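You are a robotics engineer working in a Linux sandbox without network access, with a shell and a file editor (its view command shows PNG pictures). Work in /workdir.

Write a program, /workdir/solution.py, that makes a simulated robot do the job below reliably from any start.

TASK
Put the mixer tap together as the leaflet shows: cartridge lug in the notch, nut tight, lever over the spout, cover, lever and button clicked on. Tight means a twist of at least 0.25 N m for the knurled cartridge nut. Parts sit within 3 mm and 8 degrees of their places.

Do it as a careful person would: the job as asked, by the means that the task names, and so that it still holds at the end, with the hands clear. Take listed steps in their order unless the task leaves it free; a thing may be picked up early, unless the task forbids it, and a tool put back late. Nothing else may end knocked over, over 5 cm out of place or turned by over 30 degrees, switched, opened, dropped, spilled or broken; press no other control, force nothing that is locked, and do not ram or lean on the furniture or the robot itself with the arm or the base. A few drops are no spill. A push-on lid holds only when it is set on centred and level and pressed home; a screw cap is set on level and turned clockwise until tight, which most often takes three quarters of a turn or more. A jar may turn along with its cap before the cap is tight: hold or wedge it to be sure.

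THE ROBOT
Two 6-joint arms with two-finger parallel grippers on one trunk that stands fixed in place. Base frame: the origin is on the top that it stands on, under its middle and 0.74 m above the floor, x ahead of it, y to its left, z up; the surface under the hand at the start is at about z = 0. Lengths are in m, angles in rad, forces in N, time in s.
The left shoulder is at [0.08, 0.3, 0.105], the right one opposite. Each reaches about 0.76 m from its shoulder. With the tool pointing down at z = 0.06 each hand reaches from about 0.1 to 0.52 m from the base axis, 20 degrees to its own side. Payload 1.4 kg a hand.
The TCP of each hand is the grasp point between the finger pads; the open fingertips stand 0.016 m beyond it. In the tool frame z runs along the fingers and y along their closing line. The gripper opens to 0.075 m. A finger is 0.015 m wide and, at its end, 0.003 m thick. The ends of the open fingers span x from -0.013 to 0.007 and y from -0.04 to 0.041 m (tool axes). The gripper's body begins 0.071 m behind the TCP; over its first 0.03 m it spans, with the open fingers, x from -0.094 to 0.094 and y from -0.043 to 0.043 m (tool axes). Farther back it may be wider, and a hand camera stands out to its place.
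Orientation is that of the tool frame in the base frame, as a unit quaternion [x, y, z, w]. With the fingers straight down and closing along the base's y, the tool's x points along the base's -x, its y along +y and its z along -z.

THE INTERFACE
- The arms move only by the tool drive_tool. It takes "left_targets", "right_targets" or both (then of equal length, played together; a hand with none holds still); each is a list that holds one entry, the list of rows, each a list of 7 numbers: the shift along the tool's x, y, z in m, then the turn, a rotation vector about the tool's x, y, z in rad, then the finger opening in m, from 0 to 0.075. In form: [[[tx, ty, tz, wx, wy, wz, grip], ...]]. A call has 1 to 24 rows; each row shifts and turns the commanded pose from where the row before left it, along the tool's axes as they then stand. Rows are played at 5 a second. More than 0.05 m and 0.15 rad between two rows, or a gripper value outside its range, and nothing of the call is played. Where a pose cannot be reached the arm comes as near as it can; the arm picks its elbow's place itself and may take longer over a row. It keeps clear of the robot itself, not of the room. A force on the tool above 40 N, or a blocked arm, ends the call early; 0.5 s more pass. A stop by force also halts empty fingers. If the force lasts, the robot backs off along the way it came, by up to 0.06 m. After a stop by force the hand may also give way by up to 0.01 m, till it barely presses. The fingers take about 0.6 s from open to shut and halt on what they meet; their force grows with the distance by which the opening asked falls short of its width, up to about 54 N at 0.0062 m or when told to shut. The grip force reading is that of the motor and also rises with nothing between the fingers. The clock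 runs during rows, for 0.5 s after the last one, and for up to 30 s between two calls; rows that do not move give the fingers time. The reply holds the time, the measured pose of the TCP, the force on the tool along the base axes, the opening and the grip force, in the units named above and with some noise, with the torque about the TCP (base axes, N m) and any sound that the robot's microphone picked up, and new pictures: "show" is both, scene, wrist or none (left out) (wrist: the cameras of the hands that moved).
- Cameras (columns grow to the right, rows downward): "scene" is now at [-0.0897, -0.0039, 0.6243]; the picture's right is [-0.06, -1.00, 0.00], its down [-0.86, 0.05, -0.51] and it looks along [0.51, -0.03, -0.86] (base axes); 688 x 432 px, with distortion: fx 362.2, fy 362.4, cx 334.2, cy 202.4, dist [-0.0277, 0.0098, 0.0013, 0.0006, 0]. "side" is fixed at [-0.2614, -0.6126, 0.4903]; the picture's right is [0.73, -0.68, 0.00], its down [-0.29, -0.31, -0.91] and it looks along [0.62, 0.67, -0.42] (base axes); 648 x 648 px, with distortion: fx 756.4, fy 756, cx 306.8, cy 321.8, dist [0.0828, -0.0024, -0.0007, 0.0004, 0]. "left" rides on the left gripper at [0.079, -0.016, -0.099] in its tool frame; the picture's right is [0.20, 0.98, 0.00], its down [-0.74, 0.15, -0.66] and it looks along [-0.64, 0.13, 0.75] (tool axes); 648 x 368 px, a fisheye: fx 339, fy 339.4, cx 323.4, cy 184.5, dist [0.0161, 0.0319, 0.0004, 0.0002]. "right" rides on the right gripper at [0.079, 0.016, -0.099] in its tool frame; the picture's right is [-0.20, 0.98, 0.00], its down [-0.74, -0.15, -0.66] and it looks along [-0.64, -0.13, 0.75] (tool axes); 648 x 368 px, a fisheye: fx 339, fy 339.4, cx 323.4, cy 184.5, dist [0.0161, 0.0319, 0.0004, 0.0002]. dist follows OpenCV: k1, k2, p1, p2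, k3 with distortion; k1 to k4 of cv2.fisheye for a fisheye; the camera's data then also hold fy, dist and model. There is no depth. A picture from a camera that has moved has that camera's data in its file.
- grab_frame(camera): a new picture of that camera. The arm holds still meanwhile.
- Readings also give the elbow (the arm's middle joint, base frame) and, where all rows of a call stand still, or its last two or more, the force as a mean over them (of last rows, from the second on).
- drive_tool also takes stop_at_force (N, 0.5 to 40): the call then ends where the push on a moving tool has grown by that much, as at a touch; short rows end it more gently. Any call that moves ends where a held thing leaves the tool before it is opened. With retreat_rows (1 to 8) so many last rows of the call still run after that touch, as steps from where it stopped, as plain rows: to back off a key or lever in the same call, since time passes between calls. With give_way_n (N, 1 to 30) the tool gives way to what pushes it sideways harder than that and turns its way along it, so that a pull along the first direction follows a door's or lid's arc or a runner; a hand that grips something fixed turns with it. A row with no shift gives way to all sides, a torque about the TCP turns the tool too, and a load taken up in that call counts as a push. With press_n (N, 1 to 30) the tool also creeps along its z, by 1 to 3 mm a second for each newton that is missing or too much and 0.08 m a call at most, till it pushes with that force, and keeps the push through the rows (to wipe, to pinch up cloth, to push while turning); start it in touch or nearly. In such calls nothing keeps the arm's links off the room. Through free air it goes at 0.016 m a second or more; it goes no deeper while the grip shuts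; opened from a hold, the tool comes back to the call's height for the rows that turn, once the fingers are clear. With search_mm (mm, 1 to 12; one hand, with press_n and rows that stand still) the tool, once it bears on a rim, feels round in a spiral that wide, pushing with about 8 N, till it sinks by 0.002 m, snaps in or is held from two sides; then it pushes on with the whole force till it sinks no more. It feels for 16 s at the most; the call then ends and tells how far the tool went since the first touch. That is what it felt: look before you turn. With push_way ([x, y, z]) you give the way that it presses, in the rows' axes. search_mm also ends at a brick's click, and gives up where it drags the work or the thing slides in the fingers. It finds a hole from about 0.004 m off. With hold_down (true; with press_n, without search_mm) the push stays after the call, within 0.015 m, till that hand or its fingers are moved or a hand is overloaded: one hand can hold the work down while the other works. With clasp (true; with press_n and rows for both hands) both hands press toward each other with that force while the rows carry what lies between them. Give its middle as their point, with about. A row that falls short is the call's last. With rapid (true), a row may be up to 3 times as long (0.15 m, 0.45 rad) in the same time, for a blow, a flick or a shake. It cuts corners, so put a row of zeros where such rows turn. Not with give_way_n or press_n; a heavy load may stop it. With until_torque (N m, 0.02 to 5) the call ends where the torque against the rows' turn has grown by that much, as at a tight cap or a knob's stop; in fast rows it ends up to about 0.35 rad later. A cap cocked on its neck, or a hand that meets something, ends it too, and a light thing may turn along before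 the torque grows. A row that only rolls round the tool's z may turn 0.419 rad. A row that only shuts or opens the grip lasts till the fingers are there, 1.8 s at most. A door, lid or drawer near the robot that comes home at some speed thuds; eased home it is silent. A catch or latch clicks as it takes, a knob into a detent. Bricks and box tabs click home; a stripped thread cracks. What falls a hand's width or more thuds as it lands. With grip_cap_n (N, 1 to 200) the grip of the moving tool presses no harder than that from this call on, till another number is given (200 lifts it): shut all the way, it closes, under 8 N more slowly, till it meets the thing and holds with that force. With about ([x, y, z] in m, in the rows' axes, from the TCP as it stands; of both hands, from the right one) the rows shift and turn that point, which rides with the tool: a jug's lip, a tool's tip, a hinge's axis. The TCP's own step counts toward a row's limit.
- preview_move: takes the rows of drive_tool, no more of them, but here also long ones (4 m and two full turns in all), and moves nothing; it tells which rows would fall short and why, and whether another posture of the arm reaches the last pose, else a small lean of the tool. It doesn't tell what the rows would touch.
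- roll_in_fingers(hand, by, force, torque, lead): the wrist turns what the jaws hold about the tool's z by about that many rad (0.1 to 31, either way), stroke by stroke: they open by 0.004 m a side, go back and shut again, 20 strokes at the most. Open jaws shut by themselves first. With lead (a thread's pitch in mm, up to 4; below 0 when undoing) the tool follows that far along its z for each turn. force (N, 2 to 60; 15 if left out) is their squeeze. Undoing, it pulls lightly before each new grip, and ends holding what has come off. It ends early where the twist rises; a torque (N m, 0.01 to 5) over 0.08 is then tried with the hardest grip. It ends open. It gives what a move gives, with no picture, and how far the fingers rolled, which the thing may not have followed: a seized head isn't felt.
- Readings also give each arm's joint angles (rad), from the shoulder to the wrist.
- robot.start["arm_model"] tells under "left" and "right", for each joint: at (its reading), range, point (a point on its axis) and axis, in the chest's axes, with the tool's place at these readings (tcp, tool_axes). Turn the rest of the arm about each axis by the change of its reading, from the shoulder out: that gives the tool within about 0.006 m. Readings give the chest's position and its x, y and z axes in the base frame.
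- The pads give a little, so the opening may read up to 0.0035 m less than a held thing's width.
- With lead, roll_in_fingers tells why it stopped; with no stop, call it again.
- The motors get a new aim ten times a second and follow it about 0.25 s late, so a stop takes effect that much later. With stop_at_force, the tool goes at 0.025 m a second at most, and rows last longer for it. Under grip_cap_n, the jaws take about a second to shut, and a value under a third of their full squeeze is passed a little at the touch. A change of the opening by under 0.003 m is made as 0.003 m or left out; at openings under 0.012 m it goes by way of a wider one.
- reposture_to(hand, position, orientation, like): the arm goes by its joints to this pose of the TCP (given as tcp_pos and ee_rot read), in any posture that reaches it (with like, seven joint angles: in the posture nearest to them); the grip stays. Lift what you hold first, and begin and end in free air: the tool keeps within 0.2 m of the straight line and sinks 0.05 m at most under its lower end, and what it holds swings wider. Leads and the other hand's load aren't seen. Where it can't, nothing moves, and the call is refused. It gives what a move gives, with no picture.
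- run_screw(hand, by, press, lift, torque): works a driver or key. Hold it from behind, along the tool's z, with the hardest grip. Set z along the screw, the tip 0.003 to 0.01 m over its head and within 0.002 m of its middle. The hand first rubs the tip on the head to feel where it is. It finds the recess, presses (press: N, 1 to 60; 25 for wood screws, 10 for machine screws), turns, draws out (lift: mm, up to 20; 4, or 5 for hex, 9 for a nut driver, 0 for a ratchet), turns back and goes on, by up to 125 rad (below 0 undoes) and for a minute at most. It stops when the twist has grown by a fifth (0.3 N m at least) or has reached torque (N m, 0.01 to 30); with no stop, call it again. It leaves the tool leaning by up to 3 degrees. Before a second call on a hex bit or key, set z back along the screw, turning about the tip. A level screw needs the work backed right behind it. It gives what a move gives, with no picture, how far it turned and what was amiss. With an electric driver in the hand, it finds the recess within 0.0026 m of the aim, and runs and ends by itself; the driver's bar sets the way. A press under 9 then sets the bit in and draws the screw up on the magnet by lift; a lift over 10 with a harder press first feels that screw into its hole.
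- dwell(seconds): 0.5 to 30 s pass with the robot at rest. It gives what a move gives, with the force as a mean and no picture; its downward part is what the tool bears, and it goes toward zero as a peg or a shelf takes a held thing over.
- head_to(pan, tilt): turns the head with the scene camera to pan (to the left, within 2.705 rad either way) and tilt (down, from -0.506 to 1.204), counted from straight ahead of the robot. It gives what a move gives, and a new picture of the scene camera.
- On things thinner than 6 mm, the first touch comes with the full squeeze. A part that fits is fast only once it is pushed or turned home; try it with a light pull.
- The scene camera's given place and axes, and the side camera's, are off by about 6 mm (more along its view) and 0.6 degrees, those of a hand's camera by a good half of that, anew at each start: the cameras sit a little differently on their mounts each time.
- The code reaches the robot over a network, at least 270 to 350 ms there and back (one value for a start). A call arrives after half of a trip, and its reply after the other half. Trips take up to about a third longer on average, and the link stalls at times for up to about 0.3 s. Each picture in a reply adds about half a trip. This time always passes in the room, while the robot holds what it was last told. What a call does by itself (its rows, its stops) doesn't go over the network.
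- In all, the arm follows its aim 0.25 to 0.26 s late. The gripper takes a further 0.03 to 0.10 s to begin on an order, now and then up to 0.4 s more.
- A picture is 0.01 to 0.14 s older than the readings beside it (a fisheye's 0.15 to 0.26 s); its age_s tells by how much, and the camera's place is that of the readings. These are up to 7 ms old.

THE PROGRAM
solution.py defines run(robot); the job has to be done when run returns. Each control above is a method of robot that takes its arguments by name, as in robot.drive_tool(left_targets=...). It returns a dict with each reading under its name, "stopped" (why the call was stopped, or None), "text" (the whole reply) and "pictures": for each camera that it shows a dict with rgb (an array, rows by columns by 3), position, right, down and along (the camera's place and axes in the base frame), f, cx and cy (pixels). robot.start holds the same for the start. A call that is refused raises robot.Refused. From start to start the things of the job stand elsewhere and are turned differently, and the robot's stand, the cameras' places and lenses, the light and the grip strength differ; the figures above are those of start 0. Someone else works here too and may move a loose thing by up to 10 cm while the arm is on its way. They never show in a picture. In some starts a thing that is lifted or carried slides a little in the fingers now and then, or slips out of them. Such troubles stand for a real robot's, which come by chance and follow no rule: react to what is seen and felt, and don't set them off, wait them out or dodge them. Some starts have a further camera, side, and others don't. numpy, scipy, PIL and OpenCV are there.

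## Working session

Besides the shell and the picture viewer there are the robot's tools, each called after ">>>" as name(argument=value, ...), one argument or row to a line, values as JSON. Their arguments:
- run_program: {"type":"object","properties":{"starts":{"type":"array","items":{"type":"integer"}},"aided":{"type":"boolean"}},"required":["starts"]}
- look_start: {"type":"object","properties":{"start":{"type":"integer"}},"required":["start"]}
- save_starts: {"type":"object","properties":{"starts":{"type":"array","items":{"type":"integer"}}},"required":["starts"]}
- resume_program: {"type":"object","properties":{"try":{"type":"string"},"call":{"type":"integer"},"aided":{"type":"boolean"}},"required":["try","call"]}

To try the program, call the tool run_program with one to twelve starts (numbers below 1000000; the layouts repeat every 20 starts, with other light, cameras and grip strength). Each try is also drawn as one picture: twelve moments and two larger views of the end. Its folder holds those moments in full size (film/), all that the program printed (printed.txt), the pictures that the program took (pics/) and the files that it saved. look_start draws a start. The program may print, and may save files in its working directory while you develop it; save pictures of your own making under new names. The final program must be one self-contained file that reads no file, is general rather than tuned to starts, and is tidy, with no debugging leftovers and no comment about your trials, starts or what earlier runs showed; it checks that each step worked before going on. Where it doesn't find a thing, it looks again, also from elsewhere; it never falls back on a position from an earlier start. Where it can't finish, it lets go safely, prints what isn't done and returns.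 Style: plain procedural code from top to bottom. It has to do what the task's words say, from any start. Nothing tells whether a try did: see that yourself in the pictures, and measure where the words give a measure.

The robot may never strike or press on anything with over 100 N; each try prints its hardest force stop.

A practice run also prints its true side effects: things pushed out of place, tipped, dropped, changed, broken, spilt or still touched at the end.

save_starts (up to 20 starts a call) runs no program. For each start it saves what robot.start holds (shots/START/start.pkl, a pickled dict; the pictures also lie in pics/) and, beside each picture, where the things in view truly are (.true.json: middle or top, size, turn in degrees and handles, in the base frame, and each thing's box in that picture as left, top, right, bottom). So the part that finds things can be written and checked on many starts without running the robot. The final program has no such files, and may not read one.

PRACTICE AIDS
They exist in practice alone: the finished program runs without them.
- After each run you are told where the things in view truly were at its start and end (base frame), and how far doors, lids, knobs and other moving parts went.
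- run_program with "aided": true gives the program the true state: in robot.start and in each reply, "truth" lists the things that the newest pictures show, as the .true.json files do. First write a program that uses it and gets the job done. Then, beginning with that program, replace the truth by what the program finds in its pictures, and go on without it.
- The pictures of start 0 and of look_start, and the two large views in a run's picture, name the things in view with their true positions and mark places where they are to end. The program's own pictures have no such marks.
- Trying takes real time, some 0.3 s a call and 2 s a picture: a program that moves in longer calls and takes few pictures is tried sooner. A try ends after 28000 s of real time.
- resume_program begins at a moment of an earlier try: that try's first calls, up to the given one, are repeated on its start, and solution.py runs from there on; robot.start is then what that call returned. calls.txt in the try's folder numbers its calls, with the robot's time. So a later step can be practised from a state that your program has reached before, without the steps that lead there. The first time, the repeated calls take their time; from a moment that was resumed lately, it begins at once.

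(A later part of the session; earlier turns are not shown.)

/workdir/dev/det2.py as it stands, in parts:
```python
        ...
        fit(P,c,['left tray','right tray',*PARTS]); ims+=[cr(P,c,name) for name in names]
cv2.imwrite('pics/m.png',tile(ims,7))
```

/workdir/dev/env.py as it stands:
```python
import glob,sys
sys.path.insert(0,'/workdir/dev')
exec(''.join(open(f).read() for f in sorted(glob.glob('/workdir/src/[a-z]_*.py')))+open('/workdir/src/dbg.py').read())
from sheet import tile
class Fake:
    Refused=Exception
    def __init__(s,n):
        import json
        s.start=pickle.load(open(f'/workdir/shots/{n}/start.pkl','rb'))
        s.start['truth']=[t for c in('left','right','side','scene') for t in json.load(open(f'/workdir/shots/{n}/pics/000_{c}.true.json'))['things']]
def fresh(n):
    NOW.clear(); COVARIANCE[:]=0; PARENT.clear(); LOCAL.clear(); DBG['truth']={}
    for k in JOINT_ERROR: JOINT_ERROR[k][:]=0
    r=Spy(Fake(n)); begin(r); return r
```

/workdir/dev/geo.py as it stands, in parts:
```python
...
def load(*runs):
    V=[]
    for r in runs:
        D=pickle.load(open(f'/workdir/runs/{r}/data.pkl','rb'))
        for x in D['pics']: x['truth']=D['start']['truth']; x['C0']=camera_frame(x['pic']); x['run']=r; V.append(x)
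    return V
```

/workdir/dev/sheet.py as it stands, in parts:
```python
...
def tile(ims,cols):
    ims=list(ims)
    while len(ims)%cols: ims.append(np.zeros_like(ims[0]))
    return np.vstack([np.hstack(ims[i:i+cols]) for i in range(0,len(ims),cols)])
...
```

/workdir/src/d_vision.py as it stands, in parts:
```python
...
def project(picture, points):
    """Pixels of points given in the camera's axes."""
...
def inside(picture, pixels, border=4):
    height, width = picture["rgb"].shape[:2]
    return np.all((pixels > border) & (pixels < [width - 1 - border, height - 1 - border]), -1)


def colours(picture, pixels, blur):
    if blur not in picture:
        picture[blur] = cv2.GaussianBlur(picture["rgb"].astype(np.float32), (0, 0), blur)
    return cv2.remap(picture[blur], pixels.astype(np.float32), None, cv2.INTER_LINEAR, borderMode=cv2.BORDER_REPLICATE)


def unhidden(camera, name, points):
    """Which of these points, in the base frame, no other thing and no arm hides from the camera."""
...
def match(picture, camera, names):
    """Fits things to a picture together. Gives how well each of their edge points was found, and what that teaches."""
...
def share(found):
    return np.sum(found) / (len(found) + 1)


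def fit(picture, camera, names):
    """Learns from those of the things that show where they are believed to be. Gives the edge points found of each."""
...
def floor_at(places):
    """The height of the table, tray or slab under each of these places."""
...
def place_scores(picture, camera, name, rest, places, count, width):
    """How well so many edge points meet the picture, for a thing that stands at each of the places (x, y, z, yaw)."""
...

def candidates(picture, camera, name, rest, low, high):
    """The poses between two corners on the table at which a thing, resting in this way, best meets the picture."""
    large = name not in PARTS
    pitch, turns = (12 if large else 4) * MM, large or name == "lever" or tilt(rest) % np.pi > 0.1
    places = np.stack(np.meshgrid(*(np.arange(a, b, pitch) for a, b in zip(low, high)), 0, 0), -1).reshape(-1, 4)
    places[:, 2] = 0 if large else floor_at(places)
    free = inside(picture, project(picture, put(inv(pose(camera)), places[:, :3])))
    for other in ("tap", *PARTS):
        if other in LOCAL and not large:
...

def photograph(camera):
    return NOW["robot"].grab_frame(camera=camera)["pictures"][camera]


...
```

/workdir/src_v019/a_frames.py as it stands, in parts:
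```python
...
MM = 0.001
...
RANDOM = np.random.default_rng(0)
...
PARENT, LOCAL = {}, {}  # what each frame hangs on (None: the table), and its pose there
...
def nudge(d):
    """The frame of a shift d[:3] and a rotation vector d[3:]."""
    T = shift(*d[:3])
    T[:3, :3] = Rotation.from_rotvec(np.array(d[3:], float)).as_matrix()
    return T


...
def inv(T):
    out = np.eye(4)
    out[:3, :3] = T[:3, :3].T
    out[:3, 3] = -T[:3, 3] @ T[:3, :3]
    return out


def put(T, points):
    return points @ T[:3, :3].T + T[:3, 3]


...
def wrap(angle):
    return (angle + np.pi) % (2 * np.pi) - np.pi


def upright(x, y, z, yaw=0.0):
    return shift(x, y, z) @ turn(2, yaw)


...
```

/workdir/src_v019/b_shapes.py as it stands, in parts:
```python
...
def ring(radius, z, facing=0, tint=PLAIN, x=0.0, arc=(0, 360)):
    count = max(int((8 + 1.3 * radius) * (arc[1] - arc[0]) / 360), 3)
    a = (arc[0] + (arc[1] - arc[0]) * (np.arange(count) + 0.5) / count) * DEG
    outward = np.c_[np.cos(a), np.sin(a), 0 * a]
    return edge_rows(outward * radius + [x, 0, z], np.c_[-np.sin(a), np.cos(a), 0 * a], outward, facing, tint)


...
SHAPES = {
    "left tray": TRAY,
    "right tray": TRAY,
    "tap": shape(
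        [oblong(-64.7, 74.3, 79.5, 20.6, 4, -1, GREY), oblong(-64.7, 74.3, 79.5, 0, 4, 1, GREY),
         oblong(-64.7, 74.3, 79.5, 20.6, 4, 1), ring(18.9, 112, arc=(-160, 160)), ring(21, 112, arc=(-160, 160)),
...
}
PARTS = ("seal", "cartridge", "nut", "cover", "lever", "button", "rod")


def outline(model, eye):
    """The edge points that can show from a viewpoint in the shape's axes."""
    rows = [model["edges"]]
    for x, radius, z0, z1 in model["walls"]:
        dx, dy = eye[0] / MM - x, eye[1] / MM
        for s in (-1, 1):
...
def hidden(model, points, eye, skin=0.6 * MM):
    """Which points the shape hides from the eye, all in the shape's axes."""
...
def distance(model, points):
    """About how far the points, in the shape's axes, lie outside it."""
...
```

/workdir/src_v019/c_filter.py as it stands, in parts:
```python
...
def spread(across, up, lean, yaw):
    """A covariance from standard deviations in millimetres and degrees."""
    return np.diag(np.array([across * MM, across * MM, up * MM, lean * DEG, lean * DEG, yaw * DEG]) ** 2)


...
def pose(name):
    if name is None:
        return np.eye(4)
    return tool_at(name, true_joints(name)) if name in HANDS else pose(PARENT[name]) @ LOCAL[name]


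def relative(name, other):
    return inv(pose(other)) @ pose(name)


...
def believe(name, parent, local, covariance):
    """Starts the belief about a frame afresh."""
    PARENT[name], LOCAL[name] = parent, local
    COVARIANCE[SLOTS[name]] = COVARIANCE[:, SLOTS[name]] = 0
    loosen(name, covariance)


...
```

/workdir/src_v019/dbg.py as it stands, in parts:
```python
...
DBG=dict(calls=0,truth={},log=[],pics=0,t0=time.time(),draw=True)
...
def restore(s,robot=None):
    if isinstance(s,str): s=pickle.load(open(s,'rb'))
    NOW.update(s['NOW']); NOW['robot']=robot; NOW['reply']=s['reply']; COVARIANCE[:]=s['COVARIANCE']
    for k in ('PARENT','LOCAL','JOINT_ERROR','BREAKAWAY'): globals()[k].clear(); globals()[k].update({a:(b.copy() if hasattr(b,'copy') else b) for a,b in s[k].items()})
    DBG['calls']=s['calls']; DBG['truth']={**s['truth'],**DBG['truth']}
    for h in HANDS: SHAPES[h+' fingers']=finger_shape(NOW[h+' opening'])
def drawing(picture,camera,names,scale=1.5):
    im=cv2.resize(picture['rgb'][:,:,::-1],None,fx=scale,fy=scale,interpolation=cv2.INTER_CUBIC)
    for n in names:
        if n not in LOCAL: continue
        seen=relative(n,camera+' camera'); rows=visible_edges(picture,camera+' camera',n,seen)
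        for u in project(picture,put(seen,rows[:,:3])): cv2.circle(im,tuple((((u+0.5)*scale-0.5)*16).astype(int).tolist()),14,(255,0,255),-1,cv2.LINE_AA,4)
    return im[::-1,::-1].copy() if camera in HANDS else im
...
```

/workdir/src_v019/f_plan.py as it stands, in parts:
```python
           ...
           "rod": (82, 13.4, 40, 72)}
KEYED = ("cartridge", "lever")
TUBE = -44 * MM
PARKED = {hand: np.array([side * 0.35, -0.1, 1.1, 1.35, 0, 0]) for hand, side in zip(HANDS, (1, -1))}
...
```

```bash
cd /workdir; python3 - <<'E'
s=open('src/d_vision.py').read()
a=s.index('def candidates('); b=s.index('def photograph(')
s=s[:a]+'''def painted(picture, camera, name, rest, places):
    """Whether the picture shows a part's colour where the part would be, for each of the places."""
    radius, height, colour, leeway = PAINT[name]
    points = put(rest, ring(radius, height)[:, :3]) + places[:, None, :3]
    seen = np.log(colours(picture, project(picture, put(inv(pose(camera)), points)), 0.7) + 12)
    return np.linalg.norm(np.median(seen[..., ::2] - seen[..., 1:2], 1) - colour, axis=1) < leeway


def candidates(picture, camera, name, rest, low, high):
    """The poses between two corners on the table at which a thing, resting in this way, best meets the picture."""
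    pitch, turns = (4 if name in PARTS else 12) * MM, name not in PARTS or name in KEYED
    places = np.stack(np.meshgrid(*(np.arange(a, b, pitch) for a, b in zip(low, high)), 0, 0), -1).reshape(-1, 4)
    places = places[inside(picture, project(picture, put(inv(pose(camera)), places[:, :3])))]
    if name in PARTS and len(places):
        places[:, 2] = floor_at(places)
        places = places[painted(picture, camera, name, rest, places)]
        for other in ("tap", *PARTS):
            if other in LOCAL:
                places = places[distance(SHAPES[other], put(inv(pose(other)), places[:, :3] + [0, 0, 0.008])) > 0.004]
        places = places[unhidden(camera, name, places[:, :3] + [0, 0, 0.012])]
    if not len(places):
        return []
    toward = pose(camera)[:2, 3] - places[:, :2]
    places[:, 3] = np.arctan2(toward[:, 1], toward[:, 0])
    places = np.vstack([places + [0, 0, 0, 0.35 * i] for i in range(18 if turns else 1)])
    size = picture["f"] * pitch / np.median(np.linalg.norm(places[:, :3] - pose(camera)[:3, 3], axis=1))
    for step, count, keep in ((1, 24, 150), (0.5, 60, 30), (0.25, 150, 5)):
        if step < 1:
            scatter = step * np.array([pitch, pitch, 0, 0.35 * turns])
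            places = np.repeat(places, 30, 0) + RANDOM.normal(0, scatter, (30 * len(places), 4))
        scores = place_scores(picture, camera, name, rest, places, count, float(np.clip(np.round(0.7 * size * step), 2, 7)))
        kept = []
        for i in np.argsort(-scores)[:3000]:
            apart = np.c_[(places[kept, :2] - places[i, :2]) / pitch, wrap(places[kept, 3] - places[i, 3]) / 0.35]
            if len(kept) < keep and np.all(np.linalg.norm(apart, axis=1) > 0.6 / step):
                kept.append(i)
        places = places[kept]
    return [upright(*place) @ rest for place in places]


'''+s[b:]
open('src/d_vision.py','w').write(s)
s=open('src/b_shapes.py').read()
s=s.replace('''PARTS = ("seal", "cartridge", "nut", "cover", "lever", "button", "rod")
''','''PARTS = ("seal", "cartridge", "nut", "cover", "lever", "button", "rod")
KEYED = ("cartridge", "lever")
CHROME = (0.09, -0.14)
#       radius and height of a ring on the part, its colour (logarithms of red and blue over green), the leeway
PAINT = {"seal": (11.5, 12, (-0.35, 0.37), 0.36), "cartridge": (9, 41.1, (0.03, -0.1), 0.28),
         "nut": (19, 24, (0.31, -0.85), 0.4), "cover": (20, 35, CHROME, 0.23), "lever": (11, 24.7, CHROME, 0.23),
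         "button": (6, 11, (0.5, 0), 0.42), "rod": (3, 93, CHROME, 0.28)}
''')
open('src/b_shapes.py','w').write(s)
s=open('src/f_plan.py').read()
s=s.replace('KEYED = ("cartridge", "lever")\n','')
open('src/f_plan.py','w').write(s)
E
cat > dev/det4.py <<'E'
exec(open("/workdir/dev/env.py").read())
for run in sys.argv[1].split(','):
  for k in range(3,9):
    D=pickle.load(open(f'runs/{run}/dbg/{k:03d}.pkl','rb')); restore(D['state']); P=D['picture']; c=D['camera']+' camera'
    DBG['truth']=D['state']['truth']; known={n:pose(n) for n in PARTS}
    for n in (*PARTS,'rod stand'): del LOCAL[n]
    fit(P,c,['tap','left tray','right tray']); line=f'{run} {k}: '; t=time.time()
    for name in ('nut','seal','cartridge','cover','lever','button','rod'):
        res=[]
        for T in candidates(P,c,name,np.eye(4),(0.1,-0.5),(0.52,0.4)):
            believe(name,None,T,spread(3,0.3,0.2,6)); found,lesson=match(P,c,[name]); 
            eye=inv(relative(name,c))[:3,3]; rows=outline(SHAPES[name],eye); full=(~hidden(SHAPES[name],rows[:,:3],eye)).sum(); del LOCAL[name]
            f=found.get(name,[])
            if len(f): res.append(((np.sum(f)-0.45*len(f))/full,share(f),len(f)/full,T@nudge(lesson[2])))
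        res.sort(key=lambda x:-x[0]); e=lambda T:np.linalg.norm((T-known[name])[:2,3])/MM
        good=[r for r in res if e(r[3])<12][:1]; bad=[r for r in res if e(r[3])>=12][:1]
        line+=f" {name[:4]} "+''.join(f'{w:.2f}({s:.2f})' for w,s,v,T in good)+''.join(f' X{w:.2f}({s:.2f})' for w,s,v,T in bad if w>0.05)+' |'
        if res and res[0][0]>0.17: believe(name,None,res[0][3],spread(3,0.3,0.2,6)); fit(P,c,[name])
    print(line,f'{time.time()-t:.0f}s')
E
python3 dev/det4.py 019_start0,019_start2 > /tmp/a.txt & python3 dev/det4.py 019_start9,019_start16; wait; cat /tmp/a.txt
```

```text
019_start9 3:  nut 0.38(0.82) | seal 0.38(0.82) | cart 0.28(0.73) | cove  | leve  X0.10(0.54) | butt  X0.09(0.53) | rod  | 6s
019_start9 4:  nut  | seal 0.39(0.82) | cart  | cove 0.32(0.77) X0.22(0.68) | leve  | butt  X0.25(0.69) | rod  X0.21(0.64) | 5s
019_start9 5:  nut 0.35(0.79) | seal 0.39(0.82) | cart 0.26(0.70) | cove  | leve  | butt  | rod  | 5s
019_start9 6:  nut  | seal  | cart  X0.06(0.50) | cove 0.35(0.79) | leve 0.29(0.77) | butt 0.30(0.74) | rod 0.22(0.67) | 5s
019_start9 7:  nut 0.38(0.82) X0.17(0.61) | seal 0.38(0.81) | cart 0.36(0.80) | cove  X0.15(0.60) | leve  X0.14(0.59) | butt 0.34(0.78) X0.19(0.63) | rod  X0.17(0.61) | 6s
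019_start9 8:  nut  X0.13(0.64) | seal  | cart  | cove 0.30(0.79) X0.08(0.59) | leve 0.32(0.77) X0.06(0.53) | butt 0.27(0.77) X0.12(0.70) | rod 0.12(0.56) X0.09(0.53) | 5s
019_start16 3:  nut 0.38(0.81) | seal 0.38(0.82) | cart 0.22(0.66) | cove  X0.08(0.61) | leve  X0.10(0.64) | butt  X0.20(0.64) | rod 0.10(0.60) X0.13(0.65) | 6s
019_start16 4:  nut  | seal 0.38(0.82) | cart  | cove 0.36(0.80) | leve  | butt  X0.10(0.55) | rod 0.23(0.67) X0.14(0.64) | 6s
019_start16 5:  nut 0.37(0.82) | seal 0.34(0.77) | cart 0.31(0.75) | cove  | leve  | butt  | rod  | 5s
019_start16 6:  nut  | seal  | cart  X0.13(0.58) | cove  | leve 0.32(0.79) | butt 0.34(0.77) X0.07(0.52) | rod 0.22(0.66) X0.09(0.58) | 4s
019_start16 7:  nut 0.22(0.82) | seal  | cart  X0.05(0.50) | cove  X0.06(0.57) | leve  X0.09(0.54) | butt  | rod  X0.16(0.60) | 6s
019_start16 8:  nut  | seal  | cart  X0.08(0.59) | cove 0.28(0.79) | leve  X0.08(0.55) | butt 0.32(0.76) X0.24(0.68) | rod 0.23(0.67) | 4s
019_start0 3:  nut 0.37(0.81) | seal 0.36(0.80) | cart 0.14(0.59) | cove  | leve  | butt  X0.10(0.55) | rod  X0.06(0.57) | 5s
019_start0 4:  nut  | seal 0.37(0.80) | cart  | cove 0.27(0.72) X0.07(0.53) | leve  | butt  X0.26(0.70) | rod  X0.16(0.58) | 6s
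019_start0 5:  nut 0.33(0.77) | seal 0.39(0.82) | cart 0.20(0.64) | cove  | leve  | butt  | rod  | 5s
019_start0 6:  nut  | seal  | cart  | cove 0.29(0.80) | leve 0.31(0.77) | butt 0.32(0.76) X0.15(0.59) | rod 0.20(0.64) X0.11(0.55) | 5s
019_start0 7:  nut 0.33(0.78) | seal 0.27(0.80) | cart 0.35(0.80) | cove  X0.15(0.58) | leve 0.30(0.75) | butt  X0.08(0.52) | rod  X0.24(0.66) | 6s
019_start0 8:  nut  | seal  | cart  X0.15(0.59) | cove 0.28(0.75) | leve 0.31(0.78) | butt 0.31(0.77) X0.33(0.76) | rod  | 5s
019_start2 3:  nut 0.32(0.76) | seal 0.34(0.78) | cart 0.23(0.68) | cove  | leve  | butt  | rod  | 4s
019_start2 4:  nut  | seal 0.36(0.79) | cart  | cove 0.31(0.76) | leve 0.05(0.53) | butt  | rod 0.20(0.65) X0.10(0.60) | 6s
019_start2 5:  nut 0.36(0.80) | seal 0.38(0.81) | cart 0.26(0.70) | cove  X0.07(0.58) | leve  X0.13(0.63) | butt  | rod  X0.15(0.62) | 5s
019_start2 6:  nut  | seal  | cart  X0.17(0.62) | cove 0.21(0.79) | leve  | butt 0.29(0.73) | rod 0.23(0.67) X0.15(0.58) | 5s
019_start2 7:  nut  | seal  | cart  | cove  | leve  | butt  | rod  X0.18(0.61) | 4s
019_start2 8:  nut  | seal  | cart  X0.09(0.53) | cove 0.35(0.79) | leve 0.32(0.76) | butt 0.25(0.79) | rod  | 4s
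```

```bash
cd /workdir; cat > dev/det5.py <<'E'
exec(open("/workdir/dev/env.py").read())
ims=[]
for run,k,name in (('019_start9',4,'cover'),('019_start9',4,'button'),('019_start9',4,'rod'),('019_start9',7,'nut'),('019_start9',7,'rod'),('019_start16',3,'button'),('019_start16',8,'button'),('019_start0',4,'button'),('019_start0',7,'rod'),('019_start0',8,'button'),('019_start2',6,'cartridge'),('019_start2',7,'rod')):
    D=pickle.load(open(f'runs/{run}/dbg/{k:03d}.pkl','rb')); restore(D['state']); P=D['picture']; c=D['camera']+' camera'
    known=pose(name); del LOCAL[name]; del LOCAL['rod stand']
    fit(P,c,['tap','left tray','right tray']); res=[]
    for T in candidates(P,c,name,np.eye(4),(0.1,-0.5),(0.52,0.4)):
        believe(name,None,T,spread(3,0.3,0.2,6)); found,lesson=match(P,c,[name]); del LOCAL[name]; f=found.get(name,[])
        if len(f) and np.linalg.norm((T-known)[:2,3])>0.015: res.append((np.sum(f)-0.45*len(f),T@nudge(lesson[2])))
    w,T=max(res,key=lambda x:x[0]); believe(name,None,T,spread(3,0.3,0.2,6))
    im=drawing(P,D['camera'],[name],1.0)[::-1,::-1]; u=project(P,relative(name,c)[:3,3]); s=-1.8
    im=cv2.warpAffine(im,np.array([[s,0,170-s*u[0]],[0,s,170-s*u[1]]]),(340,340)); cv2.putText(im,f'{name} {T[:2,3].round(2)}',(5,20),0,0.6,(0,255,255),2); ims.append(im)
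cv2.imwrite('pics/m.png',tile(ims,4))
E
python3 dev/det5.py
```

```text
(no output)
```

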